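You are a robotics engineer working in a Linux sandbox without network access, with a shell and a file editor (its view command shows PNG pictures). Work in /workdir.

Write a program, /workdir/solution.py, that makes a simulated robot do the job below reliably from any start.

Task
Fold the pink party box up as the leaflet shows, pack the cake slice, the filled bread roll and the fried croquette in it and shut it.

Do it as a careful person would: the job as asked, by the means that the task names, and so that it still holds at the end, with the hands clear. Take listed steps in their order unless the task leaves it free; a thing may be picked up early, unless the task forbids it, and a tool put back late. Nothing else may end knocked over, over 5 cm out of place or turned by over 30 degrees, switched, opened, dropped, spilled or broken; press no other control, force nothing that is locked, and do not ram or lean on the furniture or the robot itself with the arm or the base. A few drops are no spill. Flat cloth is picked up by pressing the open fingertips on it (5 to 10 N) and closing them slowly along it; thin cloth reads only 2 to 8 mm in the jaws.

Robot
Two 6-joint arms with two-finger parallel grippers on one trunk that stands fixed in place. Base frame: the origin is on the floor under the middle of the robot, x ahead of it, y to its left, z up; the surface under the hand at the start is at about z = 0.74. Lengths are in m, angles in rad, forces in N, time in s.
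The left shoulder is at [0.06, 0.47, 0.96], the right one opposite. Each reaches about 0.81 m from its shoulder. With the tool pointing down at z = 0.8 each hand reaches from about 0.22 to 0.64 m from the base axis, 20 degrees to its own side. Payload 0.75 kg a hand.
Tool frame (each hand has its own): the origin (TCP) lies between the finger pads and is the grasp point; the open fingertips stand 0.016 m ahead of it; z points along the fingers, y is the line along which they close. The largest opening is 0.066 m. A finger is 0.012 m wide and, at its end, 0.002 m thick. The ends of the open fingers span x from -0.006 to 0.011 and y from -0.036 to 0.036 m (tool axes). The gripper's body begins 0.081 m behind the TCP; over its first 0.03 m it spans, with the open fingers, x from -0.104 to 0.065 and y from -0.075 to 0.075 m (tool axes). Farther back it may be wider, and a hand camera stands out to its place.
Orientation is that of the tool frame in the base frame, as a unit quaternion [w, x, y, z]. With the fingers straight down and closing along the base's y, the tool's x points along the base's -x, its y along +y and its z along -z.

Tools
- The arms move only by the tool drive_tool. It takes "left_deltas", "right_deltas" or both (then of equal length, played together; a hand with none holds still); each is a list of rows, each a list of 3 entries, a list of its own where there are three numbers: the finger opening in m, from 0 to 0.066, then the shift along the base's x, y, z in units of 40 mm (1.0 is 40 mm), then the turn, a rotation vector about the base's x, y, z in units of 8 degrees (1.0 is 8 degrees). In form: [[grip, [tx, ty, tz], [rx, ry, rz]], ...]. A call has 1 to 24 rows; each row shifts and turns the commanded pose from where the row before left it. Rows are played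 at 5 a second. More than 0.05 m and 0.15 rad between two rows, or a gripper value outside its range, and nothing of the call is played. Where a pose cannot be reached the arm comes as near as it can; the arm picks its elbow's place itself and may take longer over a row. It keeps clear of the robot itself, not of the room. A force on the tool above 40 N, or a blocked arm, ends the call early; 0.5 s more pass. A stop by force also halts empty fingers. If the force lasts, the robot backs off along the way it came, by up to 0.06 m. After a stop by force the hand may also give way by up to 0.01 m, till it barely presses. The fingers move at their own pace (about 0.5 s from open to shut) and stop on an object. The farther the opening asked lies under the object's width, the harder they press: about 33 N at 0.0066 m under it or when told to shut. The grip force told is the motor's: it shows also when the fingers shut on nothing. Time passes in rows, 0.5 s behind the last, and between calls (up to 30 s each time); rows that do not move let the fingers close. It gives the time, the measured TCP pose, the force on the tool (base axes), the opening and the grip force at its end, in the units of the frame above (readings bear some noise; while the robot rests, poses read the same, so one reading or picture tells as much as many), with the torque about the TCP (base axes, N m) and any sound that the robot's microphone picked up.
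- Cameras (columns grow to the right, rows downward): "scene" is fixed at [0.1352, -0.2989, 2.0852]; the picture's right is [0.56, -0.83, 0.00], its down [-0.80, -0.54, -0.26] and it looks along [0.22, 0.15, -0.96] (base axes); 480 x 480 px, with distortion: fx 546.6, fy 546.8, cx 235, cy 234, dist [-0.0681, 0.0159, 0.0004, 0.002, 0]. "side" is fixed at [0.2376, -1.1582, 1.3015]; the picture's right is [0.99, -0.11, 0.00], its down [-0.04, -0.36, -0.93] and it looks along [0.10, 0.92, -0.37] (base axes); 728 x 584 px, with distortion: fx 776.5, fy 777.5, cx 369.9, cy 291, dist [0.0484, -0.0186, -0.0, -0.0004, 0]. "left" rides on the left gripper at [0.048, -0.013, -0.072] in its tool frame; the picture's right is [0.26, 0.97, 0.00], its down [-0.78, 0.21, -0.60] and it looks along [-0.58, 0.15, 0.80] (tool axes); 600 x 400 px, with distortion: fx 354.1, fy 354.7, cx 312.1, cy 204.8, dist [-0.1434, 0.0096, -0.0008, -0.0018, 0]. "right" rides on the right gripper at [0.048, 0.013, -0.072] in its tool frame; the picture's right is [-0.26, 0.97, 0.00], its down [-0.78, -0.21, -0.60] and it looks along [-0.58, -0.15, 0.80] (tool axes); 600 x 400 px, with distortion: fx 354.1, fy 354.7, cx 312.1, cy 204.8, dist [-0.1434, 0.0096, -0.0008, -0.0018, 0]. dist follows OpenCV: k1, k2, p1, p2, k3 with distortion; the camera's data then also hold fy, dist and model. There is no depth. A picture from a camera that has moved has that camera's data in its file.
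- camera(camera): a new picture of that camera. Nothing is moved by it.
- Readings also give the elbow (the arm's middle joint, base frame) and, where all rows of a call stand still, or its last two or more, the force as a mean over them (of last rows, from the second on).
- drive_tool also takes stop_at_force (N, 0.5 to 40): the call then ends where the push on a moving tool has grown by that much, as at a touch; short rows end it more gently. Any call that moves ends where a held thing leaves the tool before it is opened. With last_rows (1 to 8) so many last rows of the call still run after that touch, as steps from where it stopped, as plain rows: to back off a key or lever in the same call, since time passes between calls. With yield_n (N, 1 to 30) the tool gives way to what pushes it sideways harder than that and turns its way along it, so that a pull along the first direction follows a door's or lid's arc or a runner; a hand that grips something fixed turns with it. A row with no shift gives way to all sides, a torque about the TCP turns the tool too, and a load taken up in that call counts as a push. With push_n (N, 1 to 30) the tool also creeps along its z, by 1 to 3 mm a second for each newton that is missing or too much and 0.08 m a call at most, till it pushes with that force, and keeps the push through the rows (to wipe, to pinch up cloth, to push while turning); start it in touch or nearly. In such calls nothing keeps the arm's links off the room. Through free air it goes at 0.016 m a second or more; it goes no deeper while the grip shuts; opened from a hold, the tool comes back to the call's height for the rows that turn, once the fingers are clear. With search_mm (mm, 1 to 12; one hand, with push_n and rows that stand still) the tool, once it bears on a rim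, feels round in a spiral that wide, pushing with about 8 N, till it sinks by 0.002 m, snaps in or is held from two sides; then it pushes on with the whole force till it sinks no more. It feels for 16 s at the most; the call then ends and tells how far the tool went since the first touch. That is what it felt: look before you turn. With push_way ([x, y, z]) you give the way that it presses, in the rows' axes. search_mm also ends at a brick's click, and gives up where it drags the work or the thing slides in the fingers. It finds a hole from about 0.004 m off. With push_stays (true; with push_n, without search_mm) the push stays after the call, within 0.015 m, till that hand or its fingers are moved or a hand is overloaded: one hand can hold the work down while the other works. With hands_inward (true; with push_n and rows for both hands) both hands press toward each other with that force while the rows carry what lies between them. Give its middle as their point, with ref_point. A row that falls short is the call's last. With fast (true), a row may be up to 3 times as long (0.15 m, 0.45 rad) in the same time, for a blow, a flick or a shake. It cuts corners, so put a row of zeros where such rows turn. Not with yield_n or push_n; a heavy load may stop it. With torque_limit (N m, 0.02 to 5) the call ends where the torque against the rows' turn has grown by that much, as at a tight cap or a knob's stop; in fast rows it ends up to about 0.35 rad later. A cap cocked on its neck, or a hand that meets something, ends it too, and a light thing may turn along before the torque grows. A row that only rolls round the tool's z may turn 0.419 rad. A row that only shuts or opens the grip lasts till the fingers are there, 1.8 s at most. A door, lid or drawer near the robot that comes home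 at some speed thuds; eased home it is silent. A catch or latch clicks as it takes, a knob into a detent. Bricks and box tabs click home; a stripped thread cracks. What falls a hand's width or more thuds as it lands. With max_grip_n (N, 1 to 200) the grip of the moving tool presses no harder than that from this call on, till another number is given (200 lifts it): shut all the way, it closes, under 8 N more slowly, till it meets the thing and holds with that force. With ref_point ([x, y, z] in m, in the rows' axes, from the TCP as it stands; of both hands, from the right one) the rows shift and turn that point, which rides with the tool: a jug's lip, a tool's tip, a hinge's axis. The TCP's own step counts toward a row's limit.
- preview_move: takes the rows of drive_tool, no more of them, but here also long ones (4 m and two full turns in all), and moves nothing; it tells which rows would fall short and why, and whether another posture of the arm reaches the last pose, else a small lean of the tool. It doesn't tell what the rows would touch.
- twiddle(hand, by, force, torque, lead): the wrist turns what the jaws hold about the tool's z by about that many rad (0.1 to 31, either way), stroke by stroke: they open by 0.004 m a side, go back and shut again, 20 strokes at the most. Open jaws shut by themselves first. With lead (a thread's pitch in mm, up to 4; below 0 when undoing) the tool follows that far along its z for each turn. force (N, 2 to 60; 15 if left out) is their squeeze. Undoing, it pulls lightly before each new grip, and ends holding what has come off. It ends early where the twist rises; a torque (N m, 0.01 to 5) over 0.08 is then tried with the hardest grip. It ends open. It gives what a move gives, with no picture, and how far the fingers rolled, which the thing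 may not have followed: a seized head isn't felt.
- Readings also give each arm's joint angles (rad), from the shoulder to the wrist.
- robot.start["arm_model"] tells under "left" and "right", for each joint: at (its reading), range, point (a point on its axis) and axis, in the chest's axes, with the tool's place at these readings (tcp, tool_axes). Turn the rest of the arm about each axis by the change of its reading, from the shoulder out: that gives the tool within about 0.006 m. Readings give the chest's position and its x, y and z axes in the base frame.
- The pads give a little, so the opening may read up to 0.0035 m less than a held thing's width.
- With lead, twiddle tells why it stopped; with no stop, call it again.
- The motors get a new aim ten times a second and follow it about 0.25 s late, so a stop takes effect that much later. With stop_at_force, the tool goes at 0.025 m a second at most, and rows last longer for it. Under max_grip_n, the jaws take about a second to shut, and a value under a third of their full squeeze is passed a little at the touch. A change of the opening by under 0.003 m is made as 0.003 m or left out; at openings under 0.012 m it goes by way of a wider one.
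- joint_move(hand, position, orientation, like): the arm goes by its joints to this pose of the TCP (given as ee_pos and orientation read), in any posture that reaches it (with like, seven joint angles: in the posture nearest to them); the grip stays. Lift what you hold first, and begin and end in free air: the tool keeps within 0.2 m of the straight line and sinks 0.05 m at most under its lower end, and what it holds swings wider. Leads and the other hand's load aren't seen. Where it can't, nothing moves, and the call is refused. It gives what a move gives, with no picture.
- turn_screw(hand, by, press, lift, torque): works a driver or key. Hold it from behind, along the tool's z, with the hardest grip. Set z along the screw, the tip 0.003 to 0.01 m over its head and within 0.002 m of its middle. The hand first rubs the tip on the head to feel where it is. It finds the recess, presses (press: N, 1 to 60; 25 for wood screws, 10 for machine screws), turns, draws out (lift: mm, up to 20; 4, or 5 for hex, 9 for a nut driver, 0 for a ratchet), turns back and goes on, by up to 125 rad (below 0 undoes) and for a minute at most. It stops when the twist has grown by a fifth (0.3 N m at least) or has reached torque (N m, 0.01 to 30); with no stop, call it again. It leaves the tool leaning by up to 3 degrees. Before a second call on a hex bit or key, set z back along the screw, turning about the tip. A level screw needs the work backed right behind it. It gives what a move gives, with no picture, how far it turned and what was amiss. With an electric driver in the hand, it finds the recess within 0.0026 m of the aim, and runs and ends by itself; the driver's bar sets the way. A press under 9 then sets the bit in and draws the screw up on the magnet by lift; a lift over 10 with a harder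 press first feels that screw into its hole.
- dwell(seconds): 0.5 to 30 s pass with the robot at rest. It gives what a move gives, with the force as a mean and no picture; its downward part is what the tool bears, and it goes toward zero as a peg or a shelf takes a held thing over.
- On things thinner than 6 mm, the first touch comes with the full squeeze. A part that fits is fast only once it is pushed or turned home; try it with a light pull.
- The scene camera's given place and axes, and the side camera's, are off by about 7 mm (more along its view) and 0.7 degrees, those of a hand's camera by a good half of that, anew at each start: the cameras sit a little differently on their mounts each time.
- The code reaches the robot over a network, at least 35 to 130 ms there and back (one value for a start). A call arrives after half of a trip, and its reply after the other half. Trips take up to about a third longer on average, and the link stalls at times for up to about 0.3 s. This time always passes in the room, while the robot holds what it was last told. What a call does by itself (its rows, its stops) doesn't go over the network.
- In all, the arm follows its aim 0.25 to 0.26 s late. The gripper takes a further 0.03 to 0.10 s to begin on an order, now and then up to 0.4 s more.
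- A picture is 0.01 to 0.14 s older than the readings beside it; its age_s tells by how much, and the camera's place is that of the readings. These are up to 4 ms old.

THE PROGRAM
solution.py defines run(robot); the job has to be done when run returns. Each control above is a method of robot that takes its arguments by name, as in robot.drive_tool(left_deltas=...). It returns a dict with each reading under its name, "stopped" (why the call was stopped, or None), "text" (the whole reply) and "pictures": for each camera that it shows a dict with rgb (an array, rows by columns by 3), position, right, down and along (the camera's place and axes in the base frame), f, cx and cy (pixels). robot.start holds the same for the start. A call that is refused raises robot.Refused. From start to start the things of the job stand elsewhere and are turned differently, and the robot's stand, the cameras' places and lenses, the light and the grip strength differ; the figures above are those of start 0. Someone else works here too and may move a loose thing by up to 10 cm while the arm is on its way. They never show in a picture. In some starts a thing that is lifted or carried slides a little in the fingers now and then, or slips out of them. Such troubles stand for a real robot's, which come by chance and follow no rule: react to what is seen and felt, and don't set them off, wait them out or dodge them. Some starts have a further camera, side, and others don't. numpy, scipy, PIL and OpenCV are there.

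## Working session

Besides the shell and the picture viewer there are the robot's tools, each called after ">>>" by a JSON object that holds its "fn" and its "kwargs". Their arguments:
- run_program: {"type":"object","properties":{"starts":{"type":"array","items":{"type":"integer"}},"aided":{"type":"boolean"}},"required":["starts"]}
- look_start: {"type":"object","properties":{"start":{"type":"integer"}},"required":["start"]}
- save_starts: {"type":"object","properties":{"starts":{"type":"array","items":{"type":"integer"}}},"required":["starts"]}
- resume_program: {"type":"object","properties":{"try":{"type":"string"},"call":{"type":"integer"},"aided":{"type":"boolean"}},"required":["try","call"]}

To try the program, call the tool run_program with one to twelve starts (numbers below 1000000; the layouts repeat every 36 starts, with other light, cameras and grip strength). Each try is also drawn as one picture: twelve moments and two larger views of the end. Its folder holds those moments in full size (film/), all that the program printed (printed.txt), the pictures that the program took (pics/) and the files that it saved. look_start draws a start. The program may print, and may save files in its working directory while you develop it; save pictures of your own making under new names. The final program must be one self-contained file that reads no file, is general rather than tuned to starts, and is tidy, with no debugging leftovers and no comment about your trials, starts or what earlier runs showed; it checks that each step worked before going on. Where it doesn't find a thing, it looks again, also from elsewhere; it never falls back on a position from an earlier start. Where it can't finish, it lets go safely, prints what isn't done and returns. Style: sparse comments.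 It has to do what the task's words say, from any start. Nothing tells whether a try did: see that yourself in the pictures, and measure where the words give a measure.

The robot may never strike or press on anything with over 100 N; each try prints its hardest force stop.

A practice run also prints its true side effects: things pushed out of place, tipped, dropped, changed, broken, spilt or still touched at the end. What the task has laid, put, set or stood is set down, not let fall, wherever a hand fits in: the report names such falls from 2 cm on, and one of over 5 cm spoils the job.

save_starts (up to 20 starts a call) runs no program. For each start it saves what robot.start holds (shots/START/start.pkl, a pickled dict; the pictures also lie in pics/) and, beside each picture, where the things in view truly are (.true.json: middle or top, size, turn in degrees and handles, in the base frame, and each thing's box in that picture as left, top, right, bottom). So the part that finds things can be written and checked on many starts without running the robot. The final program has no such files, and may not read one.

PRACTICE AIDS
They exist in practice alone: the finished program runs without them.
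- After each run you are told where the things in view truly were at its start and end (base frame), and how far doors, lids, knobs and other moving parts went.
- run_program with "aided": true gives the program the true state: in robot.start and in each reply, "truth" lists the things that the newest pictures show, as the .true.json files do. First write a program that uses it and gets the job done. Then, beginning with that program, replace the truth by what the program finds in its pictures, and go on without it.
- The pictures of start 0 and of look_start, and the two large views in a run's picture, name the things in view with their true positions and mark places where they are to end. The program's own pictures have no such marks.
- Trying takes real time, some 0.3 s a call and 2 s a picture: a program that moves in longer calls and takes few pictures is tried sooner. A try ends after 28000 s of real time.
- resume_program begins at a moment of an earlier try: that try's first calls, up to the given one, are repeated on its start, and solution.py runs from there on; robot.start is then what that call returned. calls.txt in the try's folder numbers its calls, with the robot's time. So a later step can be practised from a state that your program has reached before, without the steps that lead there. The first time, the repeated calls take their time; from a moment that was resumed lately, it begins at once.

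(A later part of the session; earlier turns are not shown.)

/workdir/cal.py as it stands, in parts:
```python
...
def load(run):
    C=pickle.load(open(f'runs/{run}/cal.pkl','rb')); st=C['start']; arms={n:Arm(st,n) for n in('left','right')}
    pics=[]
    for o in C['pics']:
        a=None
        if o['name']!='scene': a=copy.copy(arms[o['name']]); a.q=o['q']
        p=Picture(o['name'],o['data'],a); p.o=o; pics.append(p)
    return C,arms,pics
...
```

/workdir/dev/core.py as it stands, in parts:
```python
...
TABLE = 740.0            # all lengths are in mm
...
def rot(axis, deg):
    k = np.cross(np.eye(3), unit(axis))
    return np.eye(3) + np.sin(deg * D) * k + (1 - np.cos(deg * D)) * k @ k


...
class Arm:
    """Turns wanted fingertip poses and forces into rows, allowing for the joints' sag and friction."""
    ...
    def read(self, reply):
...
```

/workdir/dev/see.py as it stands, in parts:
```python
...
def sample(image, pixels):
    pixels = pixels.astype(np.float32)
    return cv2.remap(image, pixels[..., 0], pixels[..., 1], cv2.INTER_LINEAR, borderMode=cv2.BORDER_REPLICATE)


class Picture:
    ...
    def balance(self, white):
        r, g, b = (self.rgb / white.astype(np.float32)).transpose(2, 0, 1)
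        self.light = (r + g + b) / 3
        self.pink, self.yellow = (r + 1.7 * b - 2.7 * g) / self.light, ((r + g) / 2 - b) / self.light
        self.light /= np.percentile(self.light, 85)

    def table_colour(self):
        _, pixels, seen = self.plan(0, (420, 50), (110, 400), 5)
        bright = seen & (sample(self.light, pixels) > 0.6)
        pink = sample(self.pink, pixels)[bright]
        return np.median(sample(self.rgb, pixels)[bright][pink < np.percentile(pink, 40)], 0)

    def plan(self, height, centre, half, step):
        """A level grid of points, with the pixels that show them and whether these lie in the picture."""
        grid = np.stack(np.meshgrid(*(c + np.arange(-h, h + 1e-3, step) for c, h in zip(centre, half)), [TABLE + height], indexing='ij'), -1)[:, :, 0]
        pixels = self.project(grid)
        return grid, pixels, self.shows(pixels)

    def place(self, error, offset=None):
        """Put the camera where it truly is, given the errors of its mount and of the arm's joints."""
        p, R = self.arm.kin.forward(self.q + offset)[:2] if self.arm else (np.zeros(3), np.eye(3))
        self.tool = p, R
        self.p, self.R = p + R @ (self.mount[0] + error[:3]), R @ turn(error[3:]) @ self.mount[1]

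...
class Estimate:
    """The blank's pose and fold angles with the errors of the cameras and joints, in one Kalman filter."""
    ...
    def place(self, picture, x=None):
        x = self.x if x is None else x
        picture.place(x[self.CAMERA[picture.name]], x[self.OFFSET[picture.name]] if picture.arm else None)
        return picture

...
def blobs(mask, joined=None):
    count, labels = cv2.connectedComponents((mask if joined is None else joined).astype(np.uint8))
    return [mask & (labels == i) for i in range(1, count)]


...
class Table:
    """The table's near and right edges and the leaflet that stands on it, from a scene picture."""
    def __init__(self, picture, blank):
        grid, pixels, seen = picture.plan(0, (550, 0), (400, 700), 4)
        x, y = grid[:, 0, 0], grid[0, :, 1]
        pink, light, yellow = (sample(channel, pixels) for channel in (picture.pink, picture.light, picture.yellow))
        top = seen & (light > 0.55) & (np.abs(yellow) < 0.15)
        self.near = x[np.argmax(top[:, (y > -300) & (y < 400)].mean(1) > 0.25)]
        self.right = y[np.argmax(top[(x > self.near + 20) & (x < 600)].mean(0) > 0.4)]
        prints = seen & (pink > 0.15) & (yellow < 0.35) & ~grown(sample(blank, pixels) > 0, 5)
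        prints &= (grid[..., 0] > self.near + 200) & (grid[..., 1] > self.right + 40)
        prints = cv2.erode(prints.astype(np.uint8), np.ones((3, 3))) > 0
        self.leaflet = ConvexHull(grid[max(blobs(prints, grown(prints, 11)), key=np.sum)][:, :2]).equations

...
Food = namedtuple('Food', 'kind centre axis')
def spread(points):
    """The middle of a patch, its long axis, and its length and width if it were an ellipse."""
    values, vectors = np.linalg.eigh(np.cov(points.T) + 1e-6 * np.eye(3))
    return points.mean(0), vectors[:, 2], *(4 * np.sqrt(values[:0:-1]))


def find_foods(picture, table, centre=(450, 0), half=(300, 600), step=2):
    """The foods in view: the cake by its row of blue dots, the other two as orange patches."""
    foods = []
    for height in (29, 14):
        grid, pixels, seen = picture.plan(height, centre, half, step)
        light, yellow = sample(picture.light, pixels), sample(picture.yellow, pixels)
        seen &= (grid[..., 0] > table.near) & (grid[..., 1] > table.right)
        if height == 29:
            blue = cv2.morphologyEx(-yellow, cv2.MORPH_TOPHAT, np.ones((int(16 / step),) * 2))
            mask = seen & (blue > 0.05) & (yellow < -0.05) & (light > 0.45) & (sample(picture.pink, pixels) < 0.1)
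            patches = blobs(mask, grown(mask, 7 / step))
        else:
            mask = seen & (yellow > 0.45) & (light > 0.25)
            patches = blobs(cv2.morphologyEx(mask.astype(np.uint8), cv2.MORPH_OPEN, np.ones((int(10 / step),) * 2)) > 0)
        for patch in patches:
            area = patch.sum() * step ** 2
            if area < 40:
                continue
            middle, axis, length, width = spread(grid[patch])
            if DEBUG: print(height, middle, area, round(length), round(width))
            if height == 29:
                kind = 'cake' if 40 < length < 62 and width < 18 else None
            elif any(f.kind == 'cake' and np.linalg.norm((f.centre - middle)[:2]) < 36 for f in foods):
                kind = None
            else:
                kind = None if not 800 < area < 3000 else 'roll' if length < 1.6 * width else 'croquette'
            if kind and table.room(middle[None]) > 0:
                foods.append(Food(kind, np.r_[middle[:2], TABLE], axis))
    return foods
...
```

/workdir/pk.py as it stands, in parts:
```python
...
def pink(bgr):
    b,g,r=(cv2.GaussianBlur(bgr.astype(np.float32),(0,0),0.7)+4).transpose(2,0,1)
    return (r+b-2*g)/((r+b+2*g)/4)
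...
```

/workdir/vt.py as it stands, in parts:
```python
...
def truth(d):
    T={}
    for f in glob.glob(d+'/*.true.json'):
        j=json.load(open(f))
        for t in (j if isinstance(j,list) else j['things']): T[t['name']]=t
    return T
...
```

View /workdir/v/a.png

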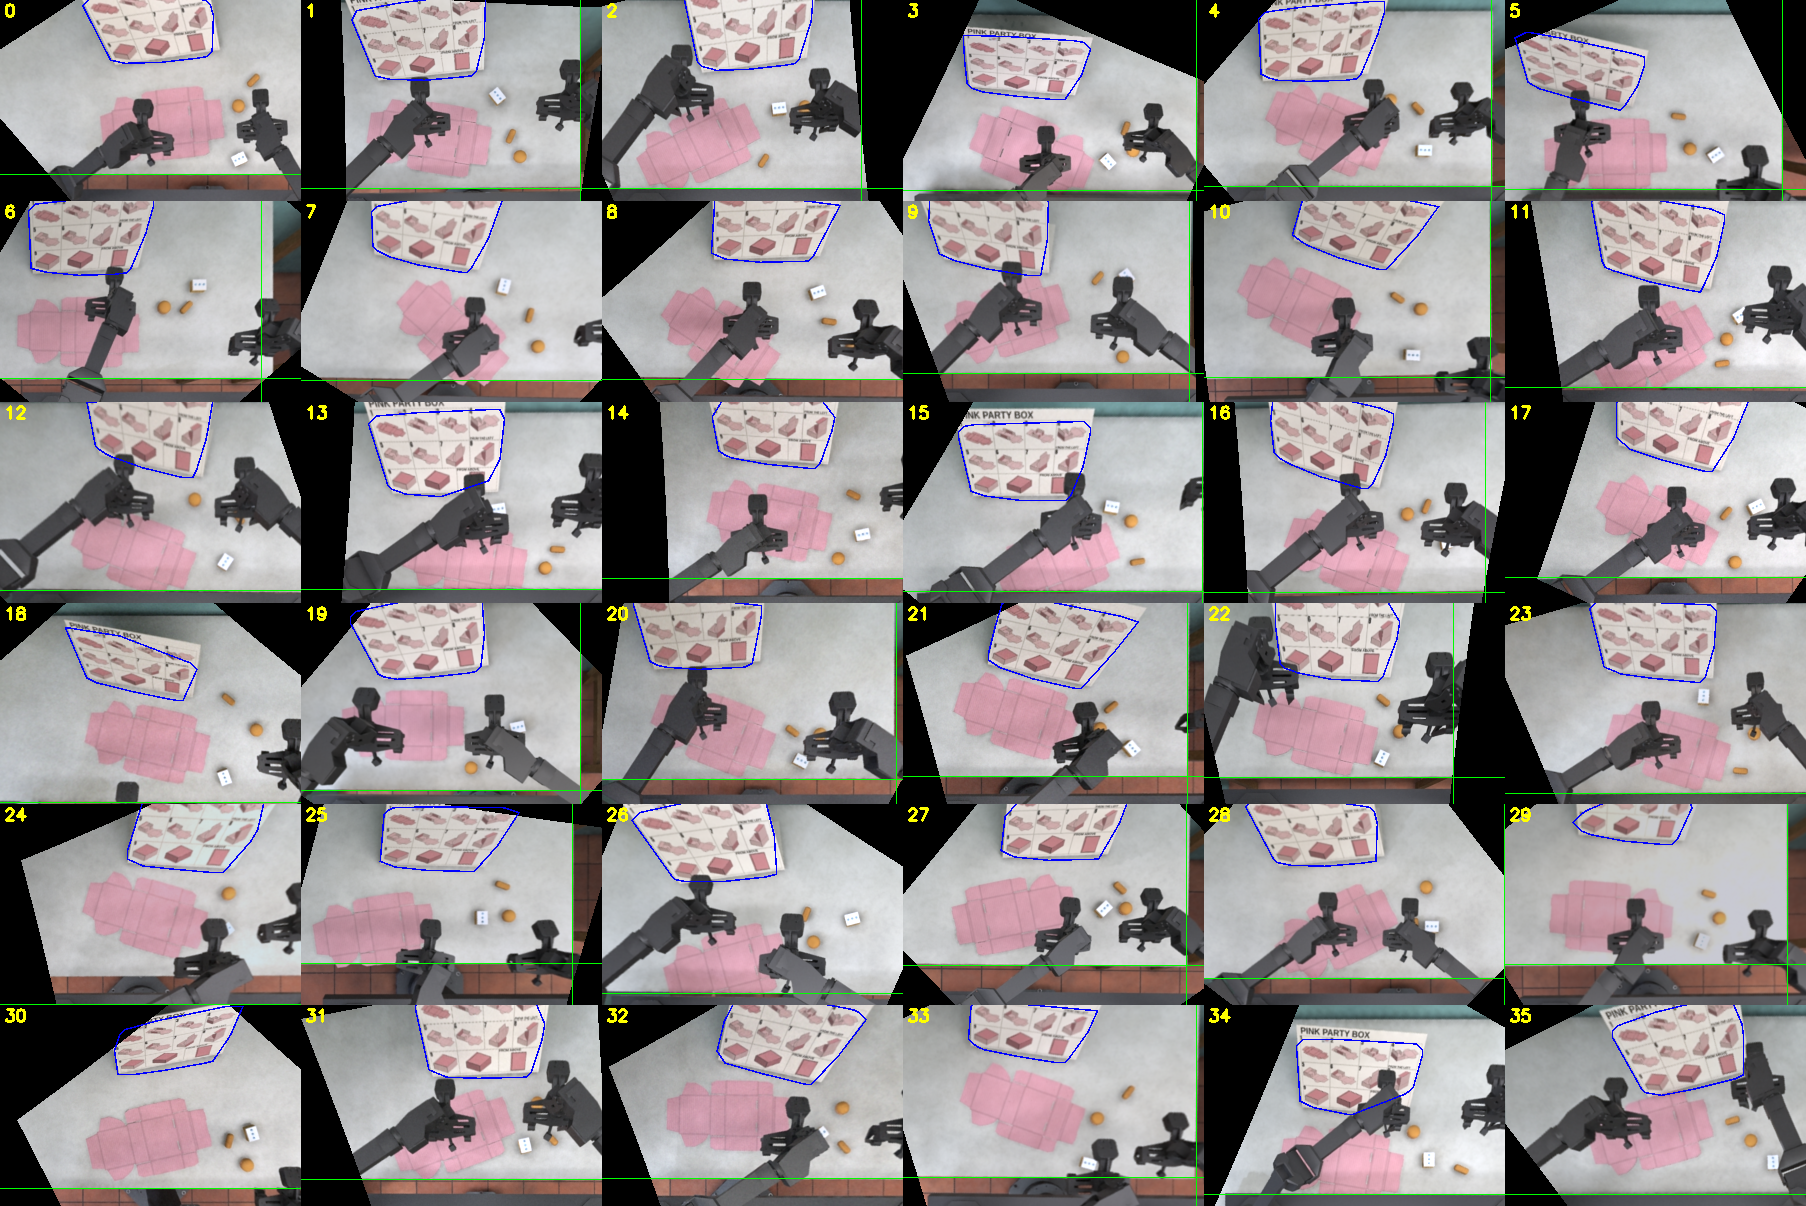

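```bash
cd /workdir; python3 - <<'E'
s=open('dev/see.py').read()
s=s.replace("""        self.pink, self.yellow = (r + 1.7 * b - 2.7 * g) / self.light, ((r + g) / 2 - b) / self.light
""","""        self.yellow = ((r + g) / 2 - b) / self.light
        self.pink = (r + 1.7 * b - 2.7 * g) / self.light - 0.6 * np.maximum(self.yellow - 0.15, 0)
""")
s=s.replace("self.near = x[np.argmax(top[:, (y > -300) & (y < 400)].mean(1) > 0.25)]","self.near = x[(top[:, (y > -300) & (y < 400)].mean(1) < 0.25) & (x < 400)].max(initial=x[0])")
s=s.replace("prints = seen & (pink > 0.15) & (yellow < 0.35) &","prints = seen & (pink > 0.15) &")
open('dev/see.py','w').write(s)
E
python3 - <<'E'
from vt import *
for k in (0,2,4,5,7,8,14,18,29,30,33):
    st=pickle.load(open(f'shots/{k}/start.pkl','rb')); E=Estimate(); T=truth(f'shots/{k}/pics')
    sc=E.place(Picture('scene',st['pictures']['scene'])); w=sc.table_colour(); sc.balance(w)
    t=[t for t in json.load(open(f'shots/{k}/pics/000_scene.true.json'))['things'] if t['name'][:4]=='cake'][0]
    x0,y0,x1,y1=t['box']; cx,cy=(x0+x1)//2,(y0+y1)//2
    sl=np.s_[cy-10:cy+10,cx-10:cx+10]; y=sc.yellow[sl]; i=np.argsort(y.ravel())[[0,5,10,20,40,80]]
    print(k,np.round(y.ravel()[i]*100),np.round(sc.pink[sl].ravel()[i]*100),np.round(sc.light[sl].ravel()[i]*100))
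E
```

```text
0 [-24. -21. -20. -17. -12.  -9.] [13. 12. 11. 12. 11. 10.] [ 95.  96.  97. 100. 128. 135.]
2 [-25. -24. -22. -19. -16. -12.] [16. 13. 12. 13. 11. 12.] [ 91.  90.  85. 102. 101. 124.]
4 [-21. -18. -17. -15. -13. -10.] [12. 11. 12.  8.  9.  9.] [103. 115. 119.  96. 127. 134.]
5 [-19. -17. -16. -14. -12.  -9.] [14. 10. 12. 11. 12. 11.] [ 96.  95. 104. 110. 124. 127.]
7 [-18. -17. -15. -14. -12.  -9.] [12. 12. 11. 12. 11. 11.] [ 99.  98. 102. 103. 106. 120.]
8 [-21. -19. -17. -15. -12. -10.] [14. 13. 13. 10. 11.  9.] [ 88. 100. 104.  99. 120. 128.]
14 [-26. -23. -22. -19. -15. -10.] [15. 15. 15. 14. 10. 11.] [101. 101. 106. 106. 114. 119.]
18 [-24. -19. -17. -15. -12. -10.] [16. 15. 14.  8. 13. 11.] [ 96. 114. 117. 117. 129. 139.]
29 [-9. -9. -8. -7. -6. -5.] [6. 6. 4. 5. 7. 7.] [ 95.  97. 100. 103. 103. 105.]
30 [-25. -22. -20. -16. -13.  -9.] [15. 16. 10. 14. 11. 10.] [ 82.  90.  95. 103. 115. 124.]
33 [-18. -16. -15. -14. -12.  -9.] [14. 13. 12. 12. 11. 10.] [101.  97. 106. 114. 125. 131.]
```

```bash
cd /workdir; python3 - <<'E'
s=open('dev/see.py').read()
old=s[s.index("def find_foods("):]
new='''def find_foods(picture, table, centre=(450, 0), half=(300, 600), step=2):
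    """The foods in view: the cake by its row of three blue dots, the other two as orange patches."""
    grid, pixels, seen = picture.plan(29, centre, half, step)
    seen &= (grid[..., 0] > table.near) & (grid[..., 1] > table.right)
    blue = np.where(sample(picture.light, pixels) > 0.5, -sample(picture.yellow, pixels), np.nan)
    turns = np.array([rot(Z, a) for a in range(0, 180, 4)])
    pattern = np.array([(x, y, 0) for y in (0, -12, 12) for x in (-DOTS, 0, DOTS)]) @ turns.transpose(0, 2, 1)
    spots = np.argwhere(seen & (blue > 0.04) & (cv2.morphologyEx(np.nan_to_num(blue), cv2.MORPH_TOPHAT, np.ones((int(16 / step),) * 2)) > 0.02))
    foods = []
    if len(spots):
        values = sample(blue, (spots[:30000, None] + pattern[..., :2].reshape(-1, 2) / step)[..., ::-1]).reshape(-1, len(turns), 9)
        score = np.nan_to_num(values[..., :3].min(2) - np.maximum(values[..., 3:].max(2), 0), nan=-1)
        spot, way = np.unravel_index(score.argmax(), score.shape)
        if DEBUG: print(f'{score.max():.3f}', end=' ')
        if score.max() > 0.025:
            foods.append(Food('cake', np.r_[grid[tuple(spots[spot])][:2], TABLE], turns[way, :, 0]))
    grid, pixels, _ = picture.plan(14, centre, half, step)
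    mask = seen & (sample(picture.yellow, pixels) > 0.45) & (sample(picture.light, pixels) > 0.25)
    for patch in blobs(cv2.morphologyEx(mask.astype(np.uint8), cv2.MORPH_OPEN, np.ones((int(10 / step),) * 2)) > 0):
        if 800 < patch.sum() * step ** 2 < 3000:
            middle, axis, length, width = spread(grid[patch])
            if not any(f.kind == 'cake' and np.linalg.norm((f.centre - middle)[:2]) < 36 for f in foods):
                foods.append(Food('roll' if length < 1.6 * width else 'croquette', np.r_[middle[:2], TABLE], axis))
    return foods
DEBUG=1
DOTS=15
'''
open('dev/see.py','w').write(s.replace(old,new))
E
python3 vs.py | sed 's/edge.*\]  /  /'; cat > vh.py <<'E'
from cal import *
for run in ('059_start27','059_start0','059_start3'):
    C,arms,pics=load(run); meas=pickle.load(open(f'runs/{run}/meas.pkl','rb')); T={t['name']:t for t in C['start']['truth']}
    E=Estimate(); sc=E.place(pics[0]); sc.balance(sc.table_colour()); t=Table.__new__(Table); t.near=300; t.right=-400
    for i,_,_,x in meas:
        p=E.place(pics[i],x); 
        if p.name=='left': continue
        p.balance(p.table_colour()); o=''
        for f in find_foods(p,t,(450,-200),(200,160),1):
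            tt=[v for n,v in T.items() if f.kind in n][0]; d=f.centre[:2]-np.array(tt['centre'][:2])*1000
            o+=f" {f.kind[:2]}{np.round(d).astype(int)}"+(f"{(np.arctan2(f.axis[1],f.axis[0])/D-tt['yaw']+90)%180-90:.0f}" if f.kind!='roll' else '')
        print(o,end=' | ')
    print()
E
python3 vh.py
```

```text
0.139 0 0.71 188/4 [ 15 -24   0]   ca[-2  0]0 ro[ 1 -1] cr[ 0 -1]-0
0.165 1 0.66 190/6 [  8 -12   0]   ca[3 1]2 ro[ 3 -2] cr[3 0]1
0.129 2 0.96 201/2 [ 7 15  0]   ca[ 0 -1]-1 cr[-1 -1]1
0.156 3 0.70 192/22 [ 1 21 -1]   ca[-2  2]1 ro[-12   1] cr[-3  2]-3
0.076 4 0.64 190/16 [18 -1  0]   ca[-2 -2]0 cr[-2  1]2
0.091 5 0.73 148/4 [ 5 -4  0]   ca[-3 -1]0 ro[-1 -1] cr[-1 -1]1
0.120 6 0.74 182/6 [2 5 0]   ca[-1  3]-3 cr[-2  3]-0 ro[0 1]
0.078 7 0.57 174/17 [ -1 -17  -1]   ca[-3 -3]-3 ro[-4  0] cr[-4 -1]-1
0.100 8 0.70 151/8 [ 3 -4 -1]   ca[-4 -4]-2 cr[-5  0]2
-0.016 9 0.53 188/0 [24  4  0]   ro[-2  1] cr[-1  0]0
0.115 10 0.80 182/4 [7 6 1]   ca[ 6 -4]2 ro[ 8 -2] cr[6 1]3
-0.010 11 0.61 123/0 [14  1 -1]   cr[-2  2]-1 ro[-2  0]
0.105 12 0.88 157/3 [  9 -18  -1]   ca[-4  0]0 ro[-1 -3]
0.107 13 0.69 92/18 [14 -8  0]   ca[ 0 -2]1 ro[-1 -1] cr[-2 -1]2
0.153 14 0.76 198/14 [  3 -20   0]   ca[2 0]2 ro[0 0] cr[1 0]2
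0.091 15 0.49 83/39 [6 2 0]   ca[-1 -1]0 cr[-2  1]-0 ro[-1  0]
-1.000 16 0.64 153/7 [ -1 -18   1]   ro[4 1] cr[5 2]0
0.146 17 0.66 192/7 [  8 -14   1]   ca[ 3 -1]0 ro[ 2 -1] cr[2 0]1
0.086 18 0.95 225/6 [-34  -7   0]   ca[-2  1]-4 ro[-1 -2] cr[-1 -1]1
0.143 19 0.74 169/0 [ 13 -13   0]   ca[-2 -1]2 ro[-2  0]
0.115 20 0.70 180/0 [ 8 -8  0]   ca[-1 -1]1 cr[ 1 -1]2
0.110 21 0.96 202/4 [16 10  0]   ca[-1  1]-1 cr[-75  45]-39 cr[0 1]-2
0.183 22 0.93 215/3 [ 16 -17   1]   ca[-1  0]-3 ro[0 6] cr[1 0]0
0.103 23 0.70 194/0 [  1 -12   1]   ca[1 2]-3 cr[ 1 -1]1 cr[146 -67]78
0.033 24 0.95 218/0 [23 -7  0]   ca[ 10 -12]68 ro[1 0]
0.102 25 0.91 149/5 [13  6  0]   ca[2 0]-1 ro[2 1] cr[0 1]1
0.148 26 0.83 113/16 [  6 -24  -1]   ca[-3 -6]-1 ro[-2 -3] cr[ 1 -6]5
0.141 27 0.90 179/2 [22  4 -1]   ca[-7  1]-3 ro[-8  3] cr[-8  3]-2
0.104 28 0.54 188/6 [15 -3  0]   ca[0 1]-1 ro[1 0]
0.037 29 0.79 187/2 [17 14  0]   ca[3 1]-2 ro[2 3] cr[1 4]1
0.139 30 0.94 229/4 [-23  -4   0]   ca[1 0]-1 ro[ 0 -2] cr[1 1]1
0.141 31 0.67 164/1 [15 10 -1]   ca[-2 -1]3
0.004 32 0.94 191/1 [15  6  0]   cr[-1  2]1 ro[-2  1]
0.082 33 0.94 229/2 [ 22 -20   0]   ca[-3  5]-3 ro[-3  0] cr[-5 -1]-2
0.128 34 0.68 124/7 [  3 -18  -1]   ca[-3  1]-1 cr[-3  0]2 ro[-2 -2]
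0.096 35 0.79 186/0 [11  6  0]   ca[ 0 -2]5 ro[ 1 -1] cr[ 0 -2]-0
 | -0.005  | -0.066  |  cr[-88 -26]85 | 0.291  ca[-4  3]-3 | 0.290  ca[-6  0]13 | 0.291  ca[-4  1]-3 ro[2 8] cr[-6  4]-3 | 0.296  ca[-4  3]-7 | 0.303  ca[-5  4]-3 |  | 0.001  ro[1 4] | 0.285  ca[-3  3]-3 | -0.002  |  | 0.304  ca[-3  4]-3 |  | 0.289  ca[-2  4]-3 | 0.298  ca[-5  4]-3 ro[76 28] | 0.299  ca[-4  3]-7 | -1.000  cr[-11  -6]-72 | 
 ro[-1 -1] | 0.249  ca[ 2 -2]0 | 0.244  ca[ 2 -2]4 ro[5 1] cr[ 1 -1]7 |  | -0.000  | -0.035  | 0.258  ca[ 2 -1]0 | -1.000  |  ro[4 1] cr[-2  4]10 |  |  ro[3 0] |  | -1.000  | 0.273  ca[2 1]4 cr[-95  51]11 |  | -1.000  cr[-84  52]-5 cr[0 4]-0 | -1.000  |  |  ro[6 7] | 0.282  ca[ 2 -3]4 cr[-87  69]27 | 
 | 0.272  ca[-1  3]1 cr[-1  2]-1 |  | 0.306  ca[-1  6]1 |  |  | 0.290  ca[0 3]-3 |  | 0.006  | -0.058  |  |  |  | 0.002  | 0.329  ca[-3  5]5 |  |  | -0.004  |  | 0.320  ca[-1  6]5 | 
```

```bash
cd /workdir; python3 - <<'E'
from vt import *
for k in range(36):
    T=truth(f'shots/{k}/pics'); o=''
    P=[]
    for n in('cake slice','filled bread roll','fried croquette'):
        c=np.array(T[n]['centre'][:2])*1000; P.append(c); r=np.linalg.norm(c-(60,-470)); l=np.linalg.norm(c-(60,470))
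        o+=f" {n[:4]} {c.astype(int)} {T[n]['yaw']:.0f}"+(f" *R{r:.0f} L{l:.0f}*" if r>570 else '')
    print(k,o,'gap',int(min(np.linalg.norm(P[i]-P[i-1]) for i in range(3))))
st=pickle.load(open('shots/0/start.pkl','rb')); a=Arm(st,'right'); print(a.kin.hand,a.kin.upper,a.kin.fore,a.kin.range/D)
E
tail -n 30 dev/e2.py dev/e3.py dev/e4.py dev/e5.py | cut -c1-220
```

```text
0  cake [ 299 -232] -64 fill [ 508 -228] -114 frie [ 609 -286] 136 *R579 L934* gap 116
1  cake [549 -69] -142 *R632 L728* fill [ 313 -157] 87 frie [ 393 -122] -25 gap 87
2  cake [501 -18] -83 *R631 L658* fill [ 510 -121] 73 frie [299  43] 148 gap 103
3  cake [ 309 -135] -137 fill [ 353 -237] -61 frie [ 440 -207] 161 gap 92
4  cake [ 328 -167] 88 fill [528 -35] 142 *R639 L689* frie [ 497 -146] -138 gap 115
5  cake [ 332 -127] -56 fill [354 -29] -167 frie [482  16] 83 *R644 L620* gap 100
6  cake [605 -90] -89 *R664 L781* fill [520  44] 4 *R690 L627* frie [521 -44] 136 *R628 L690* gap 88
7  cake [608 -82] 167 *R671 L778* fill [ 376 -224] 155 frie [ 498 -189] -14 gap 126
8  cake [ 581 -144] 110 *R615 L805* fill [ 367 -286] -119 frie [ 469 -195] -98 gap 123
9  cake [ 613 -191] 37 *R619 L862* fill [ 304 -179] -117 frie [613 -79] 140 *R677 L779* gap 112
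10  cake [ 323 -122] -94 fill [ 503 -162] -5 frie [549 -72] 54 *R630 L730* gap 101
11  cake [ 473 -237] -56 fill [ 383 -184] -20 frie [ 287 -167] 98 gap 97
12  cake [ 303 -178] 148 fill [547 -56] -67 *R639 L717* frie [ 478 -228] 40 gap 182
13  cake [498 -76] 99 *R589 L700* fill [ 272 -262] 39 frie [ 346 -310] 86 gap 88
14  cake [ 413 -314] -78 fill [ 321 -221] 68 frie [ 571 -281] 63 gap 130
15  cake [ 519 -127] -100 *R573 L753* fill [ 466 -207] 17 frie [ 306 -233] -80 gap 95
16  cake [ 385 -242] 9 fill [496 -93] 84 *R576 L712* frie [ 525 -169] -23 gap 81
17  cake [ 513 -279] -64 fill [ 299 -198] -165 frie [ 492 -164] 139 gap 116
18  cake [ 298 -186] -160 fill [ 481 -311] 73 frie [ 600 -202] 50 *R603 L862* gap 161
19  cake [ 439 -148] 102 fill [281  33] 47 frie [367 -63] -156 gap 111
20  cake [309 -79] 63 fill [ 413 -154] 59 frie [427 -46] 52 gap 108
21  cake [ 353 -209] -139 fill [432 -88] -10 frie [ 516 -133] -50 gap 95
22  cake [309  11] -25 fill [416 -60] 164 frie [538   4] 51 *R673 L668* gap 128
23  cake [566 -82] -5 *R638 L749* fill [ 422 -280] 118 frie [ 276 -225] 85 gap 156
24  cake [ 419 -181] -52 fill [ 566 -198] 11 *R574 L838* frie [ 304 -164] -139 gap 116
25  cake [477 -20] 1 *R614 L643* fill [ 484 -132] -93 frie [ 607 -107] -111 *R656 L795* gap 112
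26  cake [ 483 -268] 105 fill [ 394 -119] -125 frie [503 -88] -21 *R585 L712* gap 113
27  cake [511 -99] 135 *R584 L726* fill [ 516 -189] -157 frie [ 597 -166] 48 *R617 L832* gap 84
28  cake [ 441 -206] -91 fill [ 598 -184] 137 *R609 L847* frie [ 448 -141] 1 gap 65
29  cake [382 -93] 158 fill [ 474 -166] 37 frie [ 571 -125] 72 *R617 L784* gap 105
30  cake [ 466 -290] 17 fill [ 340 -273] -171 frie [ 434 -205] 166 gap 90
31  cake [ 371 -201] 13 fill [ 539 -250] 131 frie [ 398 -309] -136 gap 111
32  cake [ 417 -167] -52 fill [ 523 -259] 104 frie [ 368 -266] -138 gap 110
33  cake [299 -15] -105 fill [477 -49] 168 *R593 L666* frie [ 581 -170] -37 *R601 L825* gap 159
34  cake [ 326 -173] -179 fill [ 438 -114] 145 frie [ 291 -304] 66 gap 126
35  cake [ 307 -374] -177 fill [ 394 -287] -2 frie [ 474 -214] -74 gap 108
[  2.7   0.  216. ] 305.8698579461534 300.04466334197645 [[-175.  175.]
 [-104.   70.]
 [   2.  178.]
 [-175.  175.]
 [-105.  126.]
 [-175.  175.]]
==> dev/e2.py <==
def run(robot):
    b=Bot(robot); B,Rb=boxframe(b)
    c=robot.start['pictures']['side']; a=c['along']
    P=c['position']+a*0.55-c['down']*(-0.085)
    z=c['down']
    R0=frame(z,a)
    print(P)
    b.go(right=(np.array([0.34,-0.5,1.0]),frame(-Z,Y)))
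    for k,(ro,g) in enumerate([(0,0.066),(45,0.066),(90,0.066),(90,0.0),(0,0.0)]):
        R=rot(z,ro)@R0
        b.go(right=(P,R,g),hold=4); b.pic('side'); print(b.r['right_ee_pos'],b.r['right_orientation'])
    for (x,y,zz) in [(-60,60,110),(-60,200,130),(-10,130,110)]:
        R=Rb@rot(Y,20)@frame(-Z,Y)
        b.go(left=(B(x,y,zz),R,0.066),hold=2); b.pic('left')
    b.go(left=(B(-100,250,250),frame(-Z,Y)))
    b.go(right=(np.array([0.34,-0.5,1.0]),frame(-Z,Y),0.066))
    for (x,y,zz) in [(-60,-130,130),(-10,-130,110)]:
        R=Rb@rot(Y,20)@frame(-Z,Y)
        b.go(right=(B(x,y,zz),R,0.066),hold=2); b.pic('right')

==> dev/e3.py <==
def run(robot):
    b=Bot(robot); B,Rb=boxframe(b)
    RL=rot(X,-40)@frame(-Z,Y)
    RR=Rb@frame(-Z,-X)
    b.go(left=(B(60,0,60),RL,0.0),right=(B(-140,0,100),RR,0.066),free=True,quiet=True)
    b.go(left=(B(60,0,15),),right=(B(-140,0,25),),v=0.015,free=True,quiet=True)
    b.go(left=[(B(60,0,3),),(None,None,None,[0,0,-16])],v=0.004,quiet=True)
    b.pic('side')
    def at(x,z,F=None): return (B(x,0,z)-RR[:,1]*0.033,RR,None,F)
    def arc(a,r,f=0): return at(-81.5-r*np.cos(a*D),r*np.sin(a*D),Rb@[f,0,0])
    for lean,f in((15,12),(12,16)):
        B,Rb=boxframe(b); RR=Rb@rot(Y,-lean)@frame(-Z,-X)
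        b.go(right=at(-150,15),quiet=True,free=True)
        b.go(right=[at(-147,0),at(-147,0,[0,0,-2]),at(-139,0,[0,0,-2]),at(-139,0,Rb@[f,0,-2])],v=0.004,tag=f'lean{lean} f{f}')
        for a in (4,8,12,16,20,25,30,35,40,50):
            b.go(right=arc(a,58,f*min(1,(60-a)/30)),v=0.004,tag=f'a{a}')
            if a>=8 and b.T['left side']['now']<2: break
        else: break
    else: return
    b.pic('side'); b.pic('right')
    b.go(right=arc(40,85),v=0.004,hold=3,tag='release')
    b.pic('side')

==> dev/e4.py <==
def run(robot):
    b=Bot(robot); rng=np.random.default_rng(0)
    K={h:Kin(robot.start['arm_model'][h]) for h in b.p}
    log=[]
    def rec(tag):
        log.append((tag,{h:(b.p[h].copy(),b.R[h].copy()) for h in b.p},{k:v for k,v in b.r.items() if k not in('truth','pictures')}))
    rec('start')
    for c in range(6):
        way={}
        for h,sg in(('left',1),('right',-1)):
            P=np.array([rng.uniform(0.28,0.45),sg*rng.uniform(0.14,0.25),rng.uniform(0.84,0.92)])
            R=rot(X,-sg*rng.uniform(0,30))@rot(Y,rng.uniform(-25,15))@rot(Z,rng.uniform(-50,50))@frame(-Z,Y)
            way[h]=(P,R)
        b.go(**way); rec('big')
        b.go(**way); rec('still')
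        q={h:K[h].ik(*way[h],joints(b.r,h)) for h in way}
        for i in range(14):
            s=rng.choice([0.008,0.02,0.05])
            for h in q: q[h]=q[h]+rng.choice([-1,1],6)*s*np.array([1,.6,1,1.5,1.5,1.5])
            b.go(**{h:K[h].fk(q[h]) for h in q},v=0.01); rec('small')
        b.r=robot.dwell(seconds=5); rec('dwell')
    pickle.dump((robot.start['arm_model'],log),open('log.pkl','wb'))
    print('\n'*60)

==> dev/e5.py <==
def job(b):
    B,Rb=boxframe(b)
    RL=rot(X,-40)@frame(-Z,Y)
    RR=Rb@rot(Y,-12)@frame(-Z,-X)
    b.go(left=(B(60,0,60),RL,0.0),right=(B(-140,0,100),RR,0.066),free=True,quiet=True)
    def at(x,z,F=None): return (B(x,0,z)-RR[:,1]*0.033,RR,None,F)
    def arc(a,r,f=0): return at(-81.5-r*np.cos(a*D),r*np.sin(a*D),Rb@[f,0,0])
    b.go(left=(B(60,0,15),),right=at(-150,15),v=0.015,free=True,quiet=True)
    b.go(left=[(B(60,0,3),),(None,None,None,[0,0,-18])],v=0.004,quiet=True)
    b.pic('side')
    f=17
    b.go(right=[at(-147,0),at(-147,0,[0,0,-2]),at(-139,0,[0,0,-2]),at(-139,0,Rb@[f,0,-2])],v=0.004,tag='push')
    for a in (8,16,22,28):
        b.go(right=arc(a,58,f*min(1,(50-a)/30)),v=0.004,tag=f'a{a}')
    B,Rb=boxframe(b)
    for x,z in((-128,24),(-122,20),(-116,20)):
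        b.go(right=at(x,z,Rb@[8,0,0]),v=0.003,tag=f'x{x}')
    b.pic('side'); b.pic('right')
    b.go(right=at(-150,10),v=0.005,hold=3,tag='release')
    b.pic('side')
```

```bash
cd /workdir; for r in 030 036 040 042 046 047 048 049 054 055; do echo "== $r"; sed -n '/^def job/,$p' runs/${r}_start0/solution.py | cut -c1-230; done; cat runs/048_start0/printed.txt | cut -c1-200 | head -30
```

```text
== 030
def job(m):
    s=-1; arm=m.right; R0=arm.aim()[1]; m.pic('side')
    for psi,force,dn in ((0,11,2.5),(10,11,2.5),(-10,11,2.5),(20,11,2.5),(-20,11,2.5),(0,7,2.5),(10,7,2.5),(-10,7,2.5),(0,11,5),(10,11,5),(-10,11,5),(0,11,2.5)):
        box=m.box(); out=box.x*s
        R=rot(Z,psi)@R0
        hinge=box(s*81.5,0,1.5)+pad(R,out)+Z*6*abs(R[2,0]); L=58.2
        edge = arc(hinge, out, 0, L, 1.5)
        m.go({arm:[at(edge+out*10+Z*12,R,step=8)]})
        m.go({arm:[at(edge+out*10+Z*3,step=5),at(edge+out*10,push=-Z*dn,step=3),at(edge,push=-Z*dn-out*3,step=4),at(push=-Z*dn-out*force)]})
        p0=box.R.T@(arm.tip-edge); F=box.R.T@arm.force
        way=[at(push=-Z*dn*k-out*force) for k in (.5,0)]+[at(arc(hinge,out,a,L,1.5),push=-out*force) for a in (2,5,10,16)]
        low=R[:,0]*-np.sign(R[2,0])
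        m.go({arm:way}); print(psi,force,dn,f'lead={-(low@out):.2f}',p0,F,box.R.T@(arm.tip-edge),m.ang())
        m.go({arm:[at(arc(hinge,out,12,L+12,1.5),step=8)]})
== 036
def job(m):
    m.pic('side')
    fold_side(m,1); m.pic('side'); m.say('end')
== 040
def job(m):
    m.pic('side')
    fold_side(m,1); m.pic('side'); m.say('end')
    settle(m,Pose(410,90,10))
    fold_side(m,-1); m.pic('side'); m.say('end')
    settle(m,Pose(390,60,3))
    for s,e in((1,1),(-1,1),(1,-1),(-1,-1)):
        fold_ear(m,s,e); m.pic('side'); m.say('end')
== 042
def job(m):
    box=m.box(); a=m.right
    m.pic('right'); m.pic('left')
    m.go({a:[at(grip=32)]},tag='open')
    m.go({a:[at(box(0,-68+16,14),step=6)]},tag='low')
    m.pic('right')
    for f in (15,22,30,200):
        m.go({a:[at(box(0,-63,14),grip=0)]},hold=8,max_grip_n=f,tag=f'sq{f}'); print(m.last['right_grip_force'])
        if a.width<13: break
    m.pic('right'); m.pic('side')
    m.go({a:[at(grip=30)]},hold=3,max_grip_n=200,tag='open')
    m.go({a:[at(a.tip+Z*70)]},tag='up'); m.pic('right'); m.pic('side'); m.say('')
== 046
def job(m):
    box=m.box(); a=m.right; m.strict=False; m.pic('side'); tab(m)
    m.go({a:[at(box(0,-65,9),step=15)]},tag='low'); tab(m)
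    m.go({a:[at(grip=0)]},hold=6,tag='sq'); tab(m)
    for f in (3,3,2,1):
        m.go({a:[at(grip=0)]},hold=8,max_grip_n=f); tab(m)
    if m.T['wall top']['now']<80:
        a.grip=9
        m.go({a:[at(a.tip-box.y*3,grip=15,push=-box.y*5),at(a.tip-box.y*8,grip=25,push=-box.y*6)]},hold=2,max_grip_n=200,tag='one'); tab(m)
        m.go({a:[at(a.tip-Z*3,push=-box.y*8-Z*6)]},hold=2,tag='down'); tab(m)
        m.go({a:[at(a.tip-Z*3,push=-box.y*8-Z*12)]},hold=2,tag='down'); tab(m)
    m.go({a:[at(box(0,-63,12),grip=30)]},hold=3,max_grip_n=200,tag='open'); tab(m)
== 047
def job(m):
    box=m.box(); a=m.right; m.strict=False; m.pic('side'); tab(m)
    m.go({a:[at(box(0,-66,30),step=15)]},tag='up'); tab(m)
    m.go({a:[at(box(0,-73,30),push=-box.y*6,step=3)]},hold=2,tag='one'); tab(m)
    for f in (4,8,12):
        m.go({a:[at(a.tip-Z*2,push=-box.y*8-Z*f)]},hold=2,tag='down'); tab(m)
    m.go({a:[at(box(0,-63,30))]},hold=3,tag='open'); tab(m)
    m.go({a:[at(box(0,-63,85)),at(box(0,-60,80),grip=0)]},hold=2,tag='over',free=True)
    for f in (10,22):
        m.go({a:[at(box(0,-60,61),push=-Z*f,step=5)]},hold=2,tag=f'press{f}'); tab(m)
    m.go({a:[at(box(0,-63,85))]},tag='up'); tab(m); m.pic('side')
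== 048
def job(m):
    box=m.box(); a=m.right; m.strict=False; m.pic('side'); tab(m)
    R=a.aim()[1]
    m.go({a:[at(box(0,-59,14),lean(box.y,-7)@R,step=6)]},tag='low'); tab(m)
    m.go({a:[at(grip=0)]},hold=4,tag='sq'); tab(m)
    p=a.tip
    for d in (0,7,14):
        m.go({a:[at(p,lean(box.y,d)@R)]},hold=1,tag=f'rock{d}'); tab(m)
    m.go({a:[at(R=R,grip=30)]},hold=2,tag='open'); tab(m)
    m.go({a:[at(box(0,-63,85)),at(box(0,-60,80),grip=0)]},hold=2,tag='over',free=True)
    for f in (22,):
        m.go({a:[at(box(0,-60,61),push=-Z*f,step=5)]},hold=2,tag=f'press{f}'); tab(m)
    m.go({a:[at(box(0,-63,85))]},tag='up'); tab(m); m.pic('side')
== 049
def job(m):
    m.angles.update(front=90,top=90,inner=90); m.pic('side')
    settle(m,Pose(400,-118,0))
    fold_wing(m,1); m.pic('side'); m.say('end')
    fold_wing(m,-1); m.pic('side'); m.say('end')
    fold_flap(m); m.pic('side'); m.say('end')
== 054
def job(m):
    m.pic('side')
    fold_flap(m,top=118); m.pic('side')
    settle(m,Pose(385,10,0))
    shut_lid(m); shut_lid2(m)
== 055
def job(m):
    m.pic('side')
    shut_lid(m); shut_lid2(m)
   tab [90.4, 94.9, 57.6] [-32.4   6.3] grip 31.9 4.5 
#150 low r: e=[3 2 1] F=[ 6 11 -4] g=31 | fw=89 iw=59 lbe=86 ls=90 rbe=87 rs=90 wt=95 box=389,69,3
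   tab [88.8, 95.3, 58.7] [-33.9   6.5] grip 30.8 0.8 
#151 sq r: e=[ 4 -3  2] F=[2 3 1] g=19 | iw=80 wt=85 box=389,69,3
   tab [88.9, 85.2, 80.3] [-44.9   3.4] grip 19.4 32.8 
#152 rock0 r: e=[ 1 -5  0] F=[-11 -18   8] g=8 | fw=90 iw=108 wt=72 box=390,69,3
   tab [90.4, 72.0, 108.1] [-60.    2.6] grip 8.4 33.6 
#153 rock7 r: e=[ 2 -4  0] F=[-10 -20   7] g=10 | iw=101 wt=79 box=391,70,4
   tab [90.4, 79.4, 101.0] [-60.1   1.7] grip 9.5 32.7 
#154 !! heard: click, click
#154 rock14 r: e=[ 5 -2  9] F=[ -8 -17  12] g=11 | bw=5 rbe=91 box=392,71,4 t5
   tab [90.5, 79.5, 100.9] [-60.1   1.7] grip 11.0 32.4 
#155 open r: e=[ 6 -3 -1] F=[ 6 11 -4] g=30 | iw=98 rbe=88 box=392,70,4
   tab [89.6, 80.7, 98.5] [-58.9   1.7] grip 30.0 0.0 
#156 over r: e=[-3  1  0] F=[ -4 -11   2] g=0 |  box=392,70,4
#157 press22 r: e=[-5  0 -4] F=[-6 -5 28] g=0 | iw=85 wt=94 box=392,70,4
   tab [90.4, 94.1, 85.2] [-58.9  -0.1] grip 0.0 26.1 
#158 up r: e=[ 6 -3 -2] F=[ 0  0 -4] g=0 |  box=392,70,4
   tab [89.5, 94.1, 85.1] [-58.8   0.1] grip 0.0 26.0 
```

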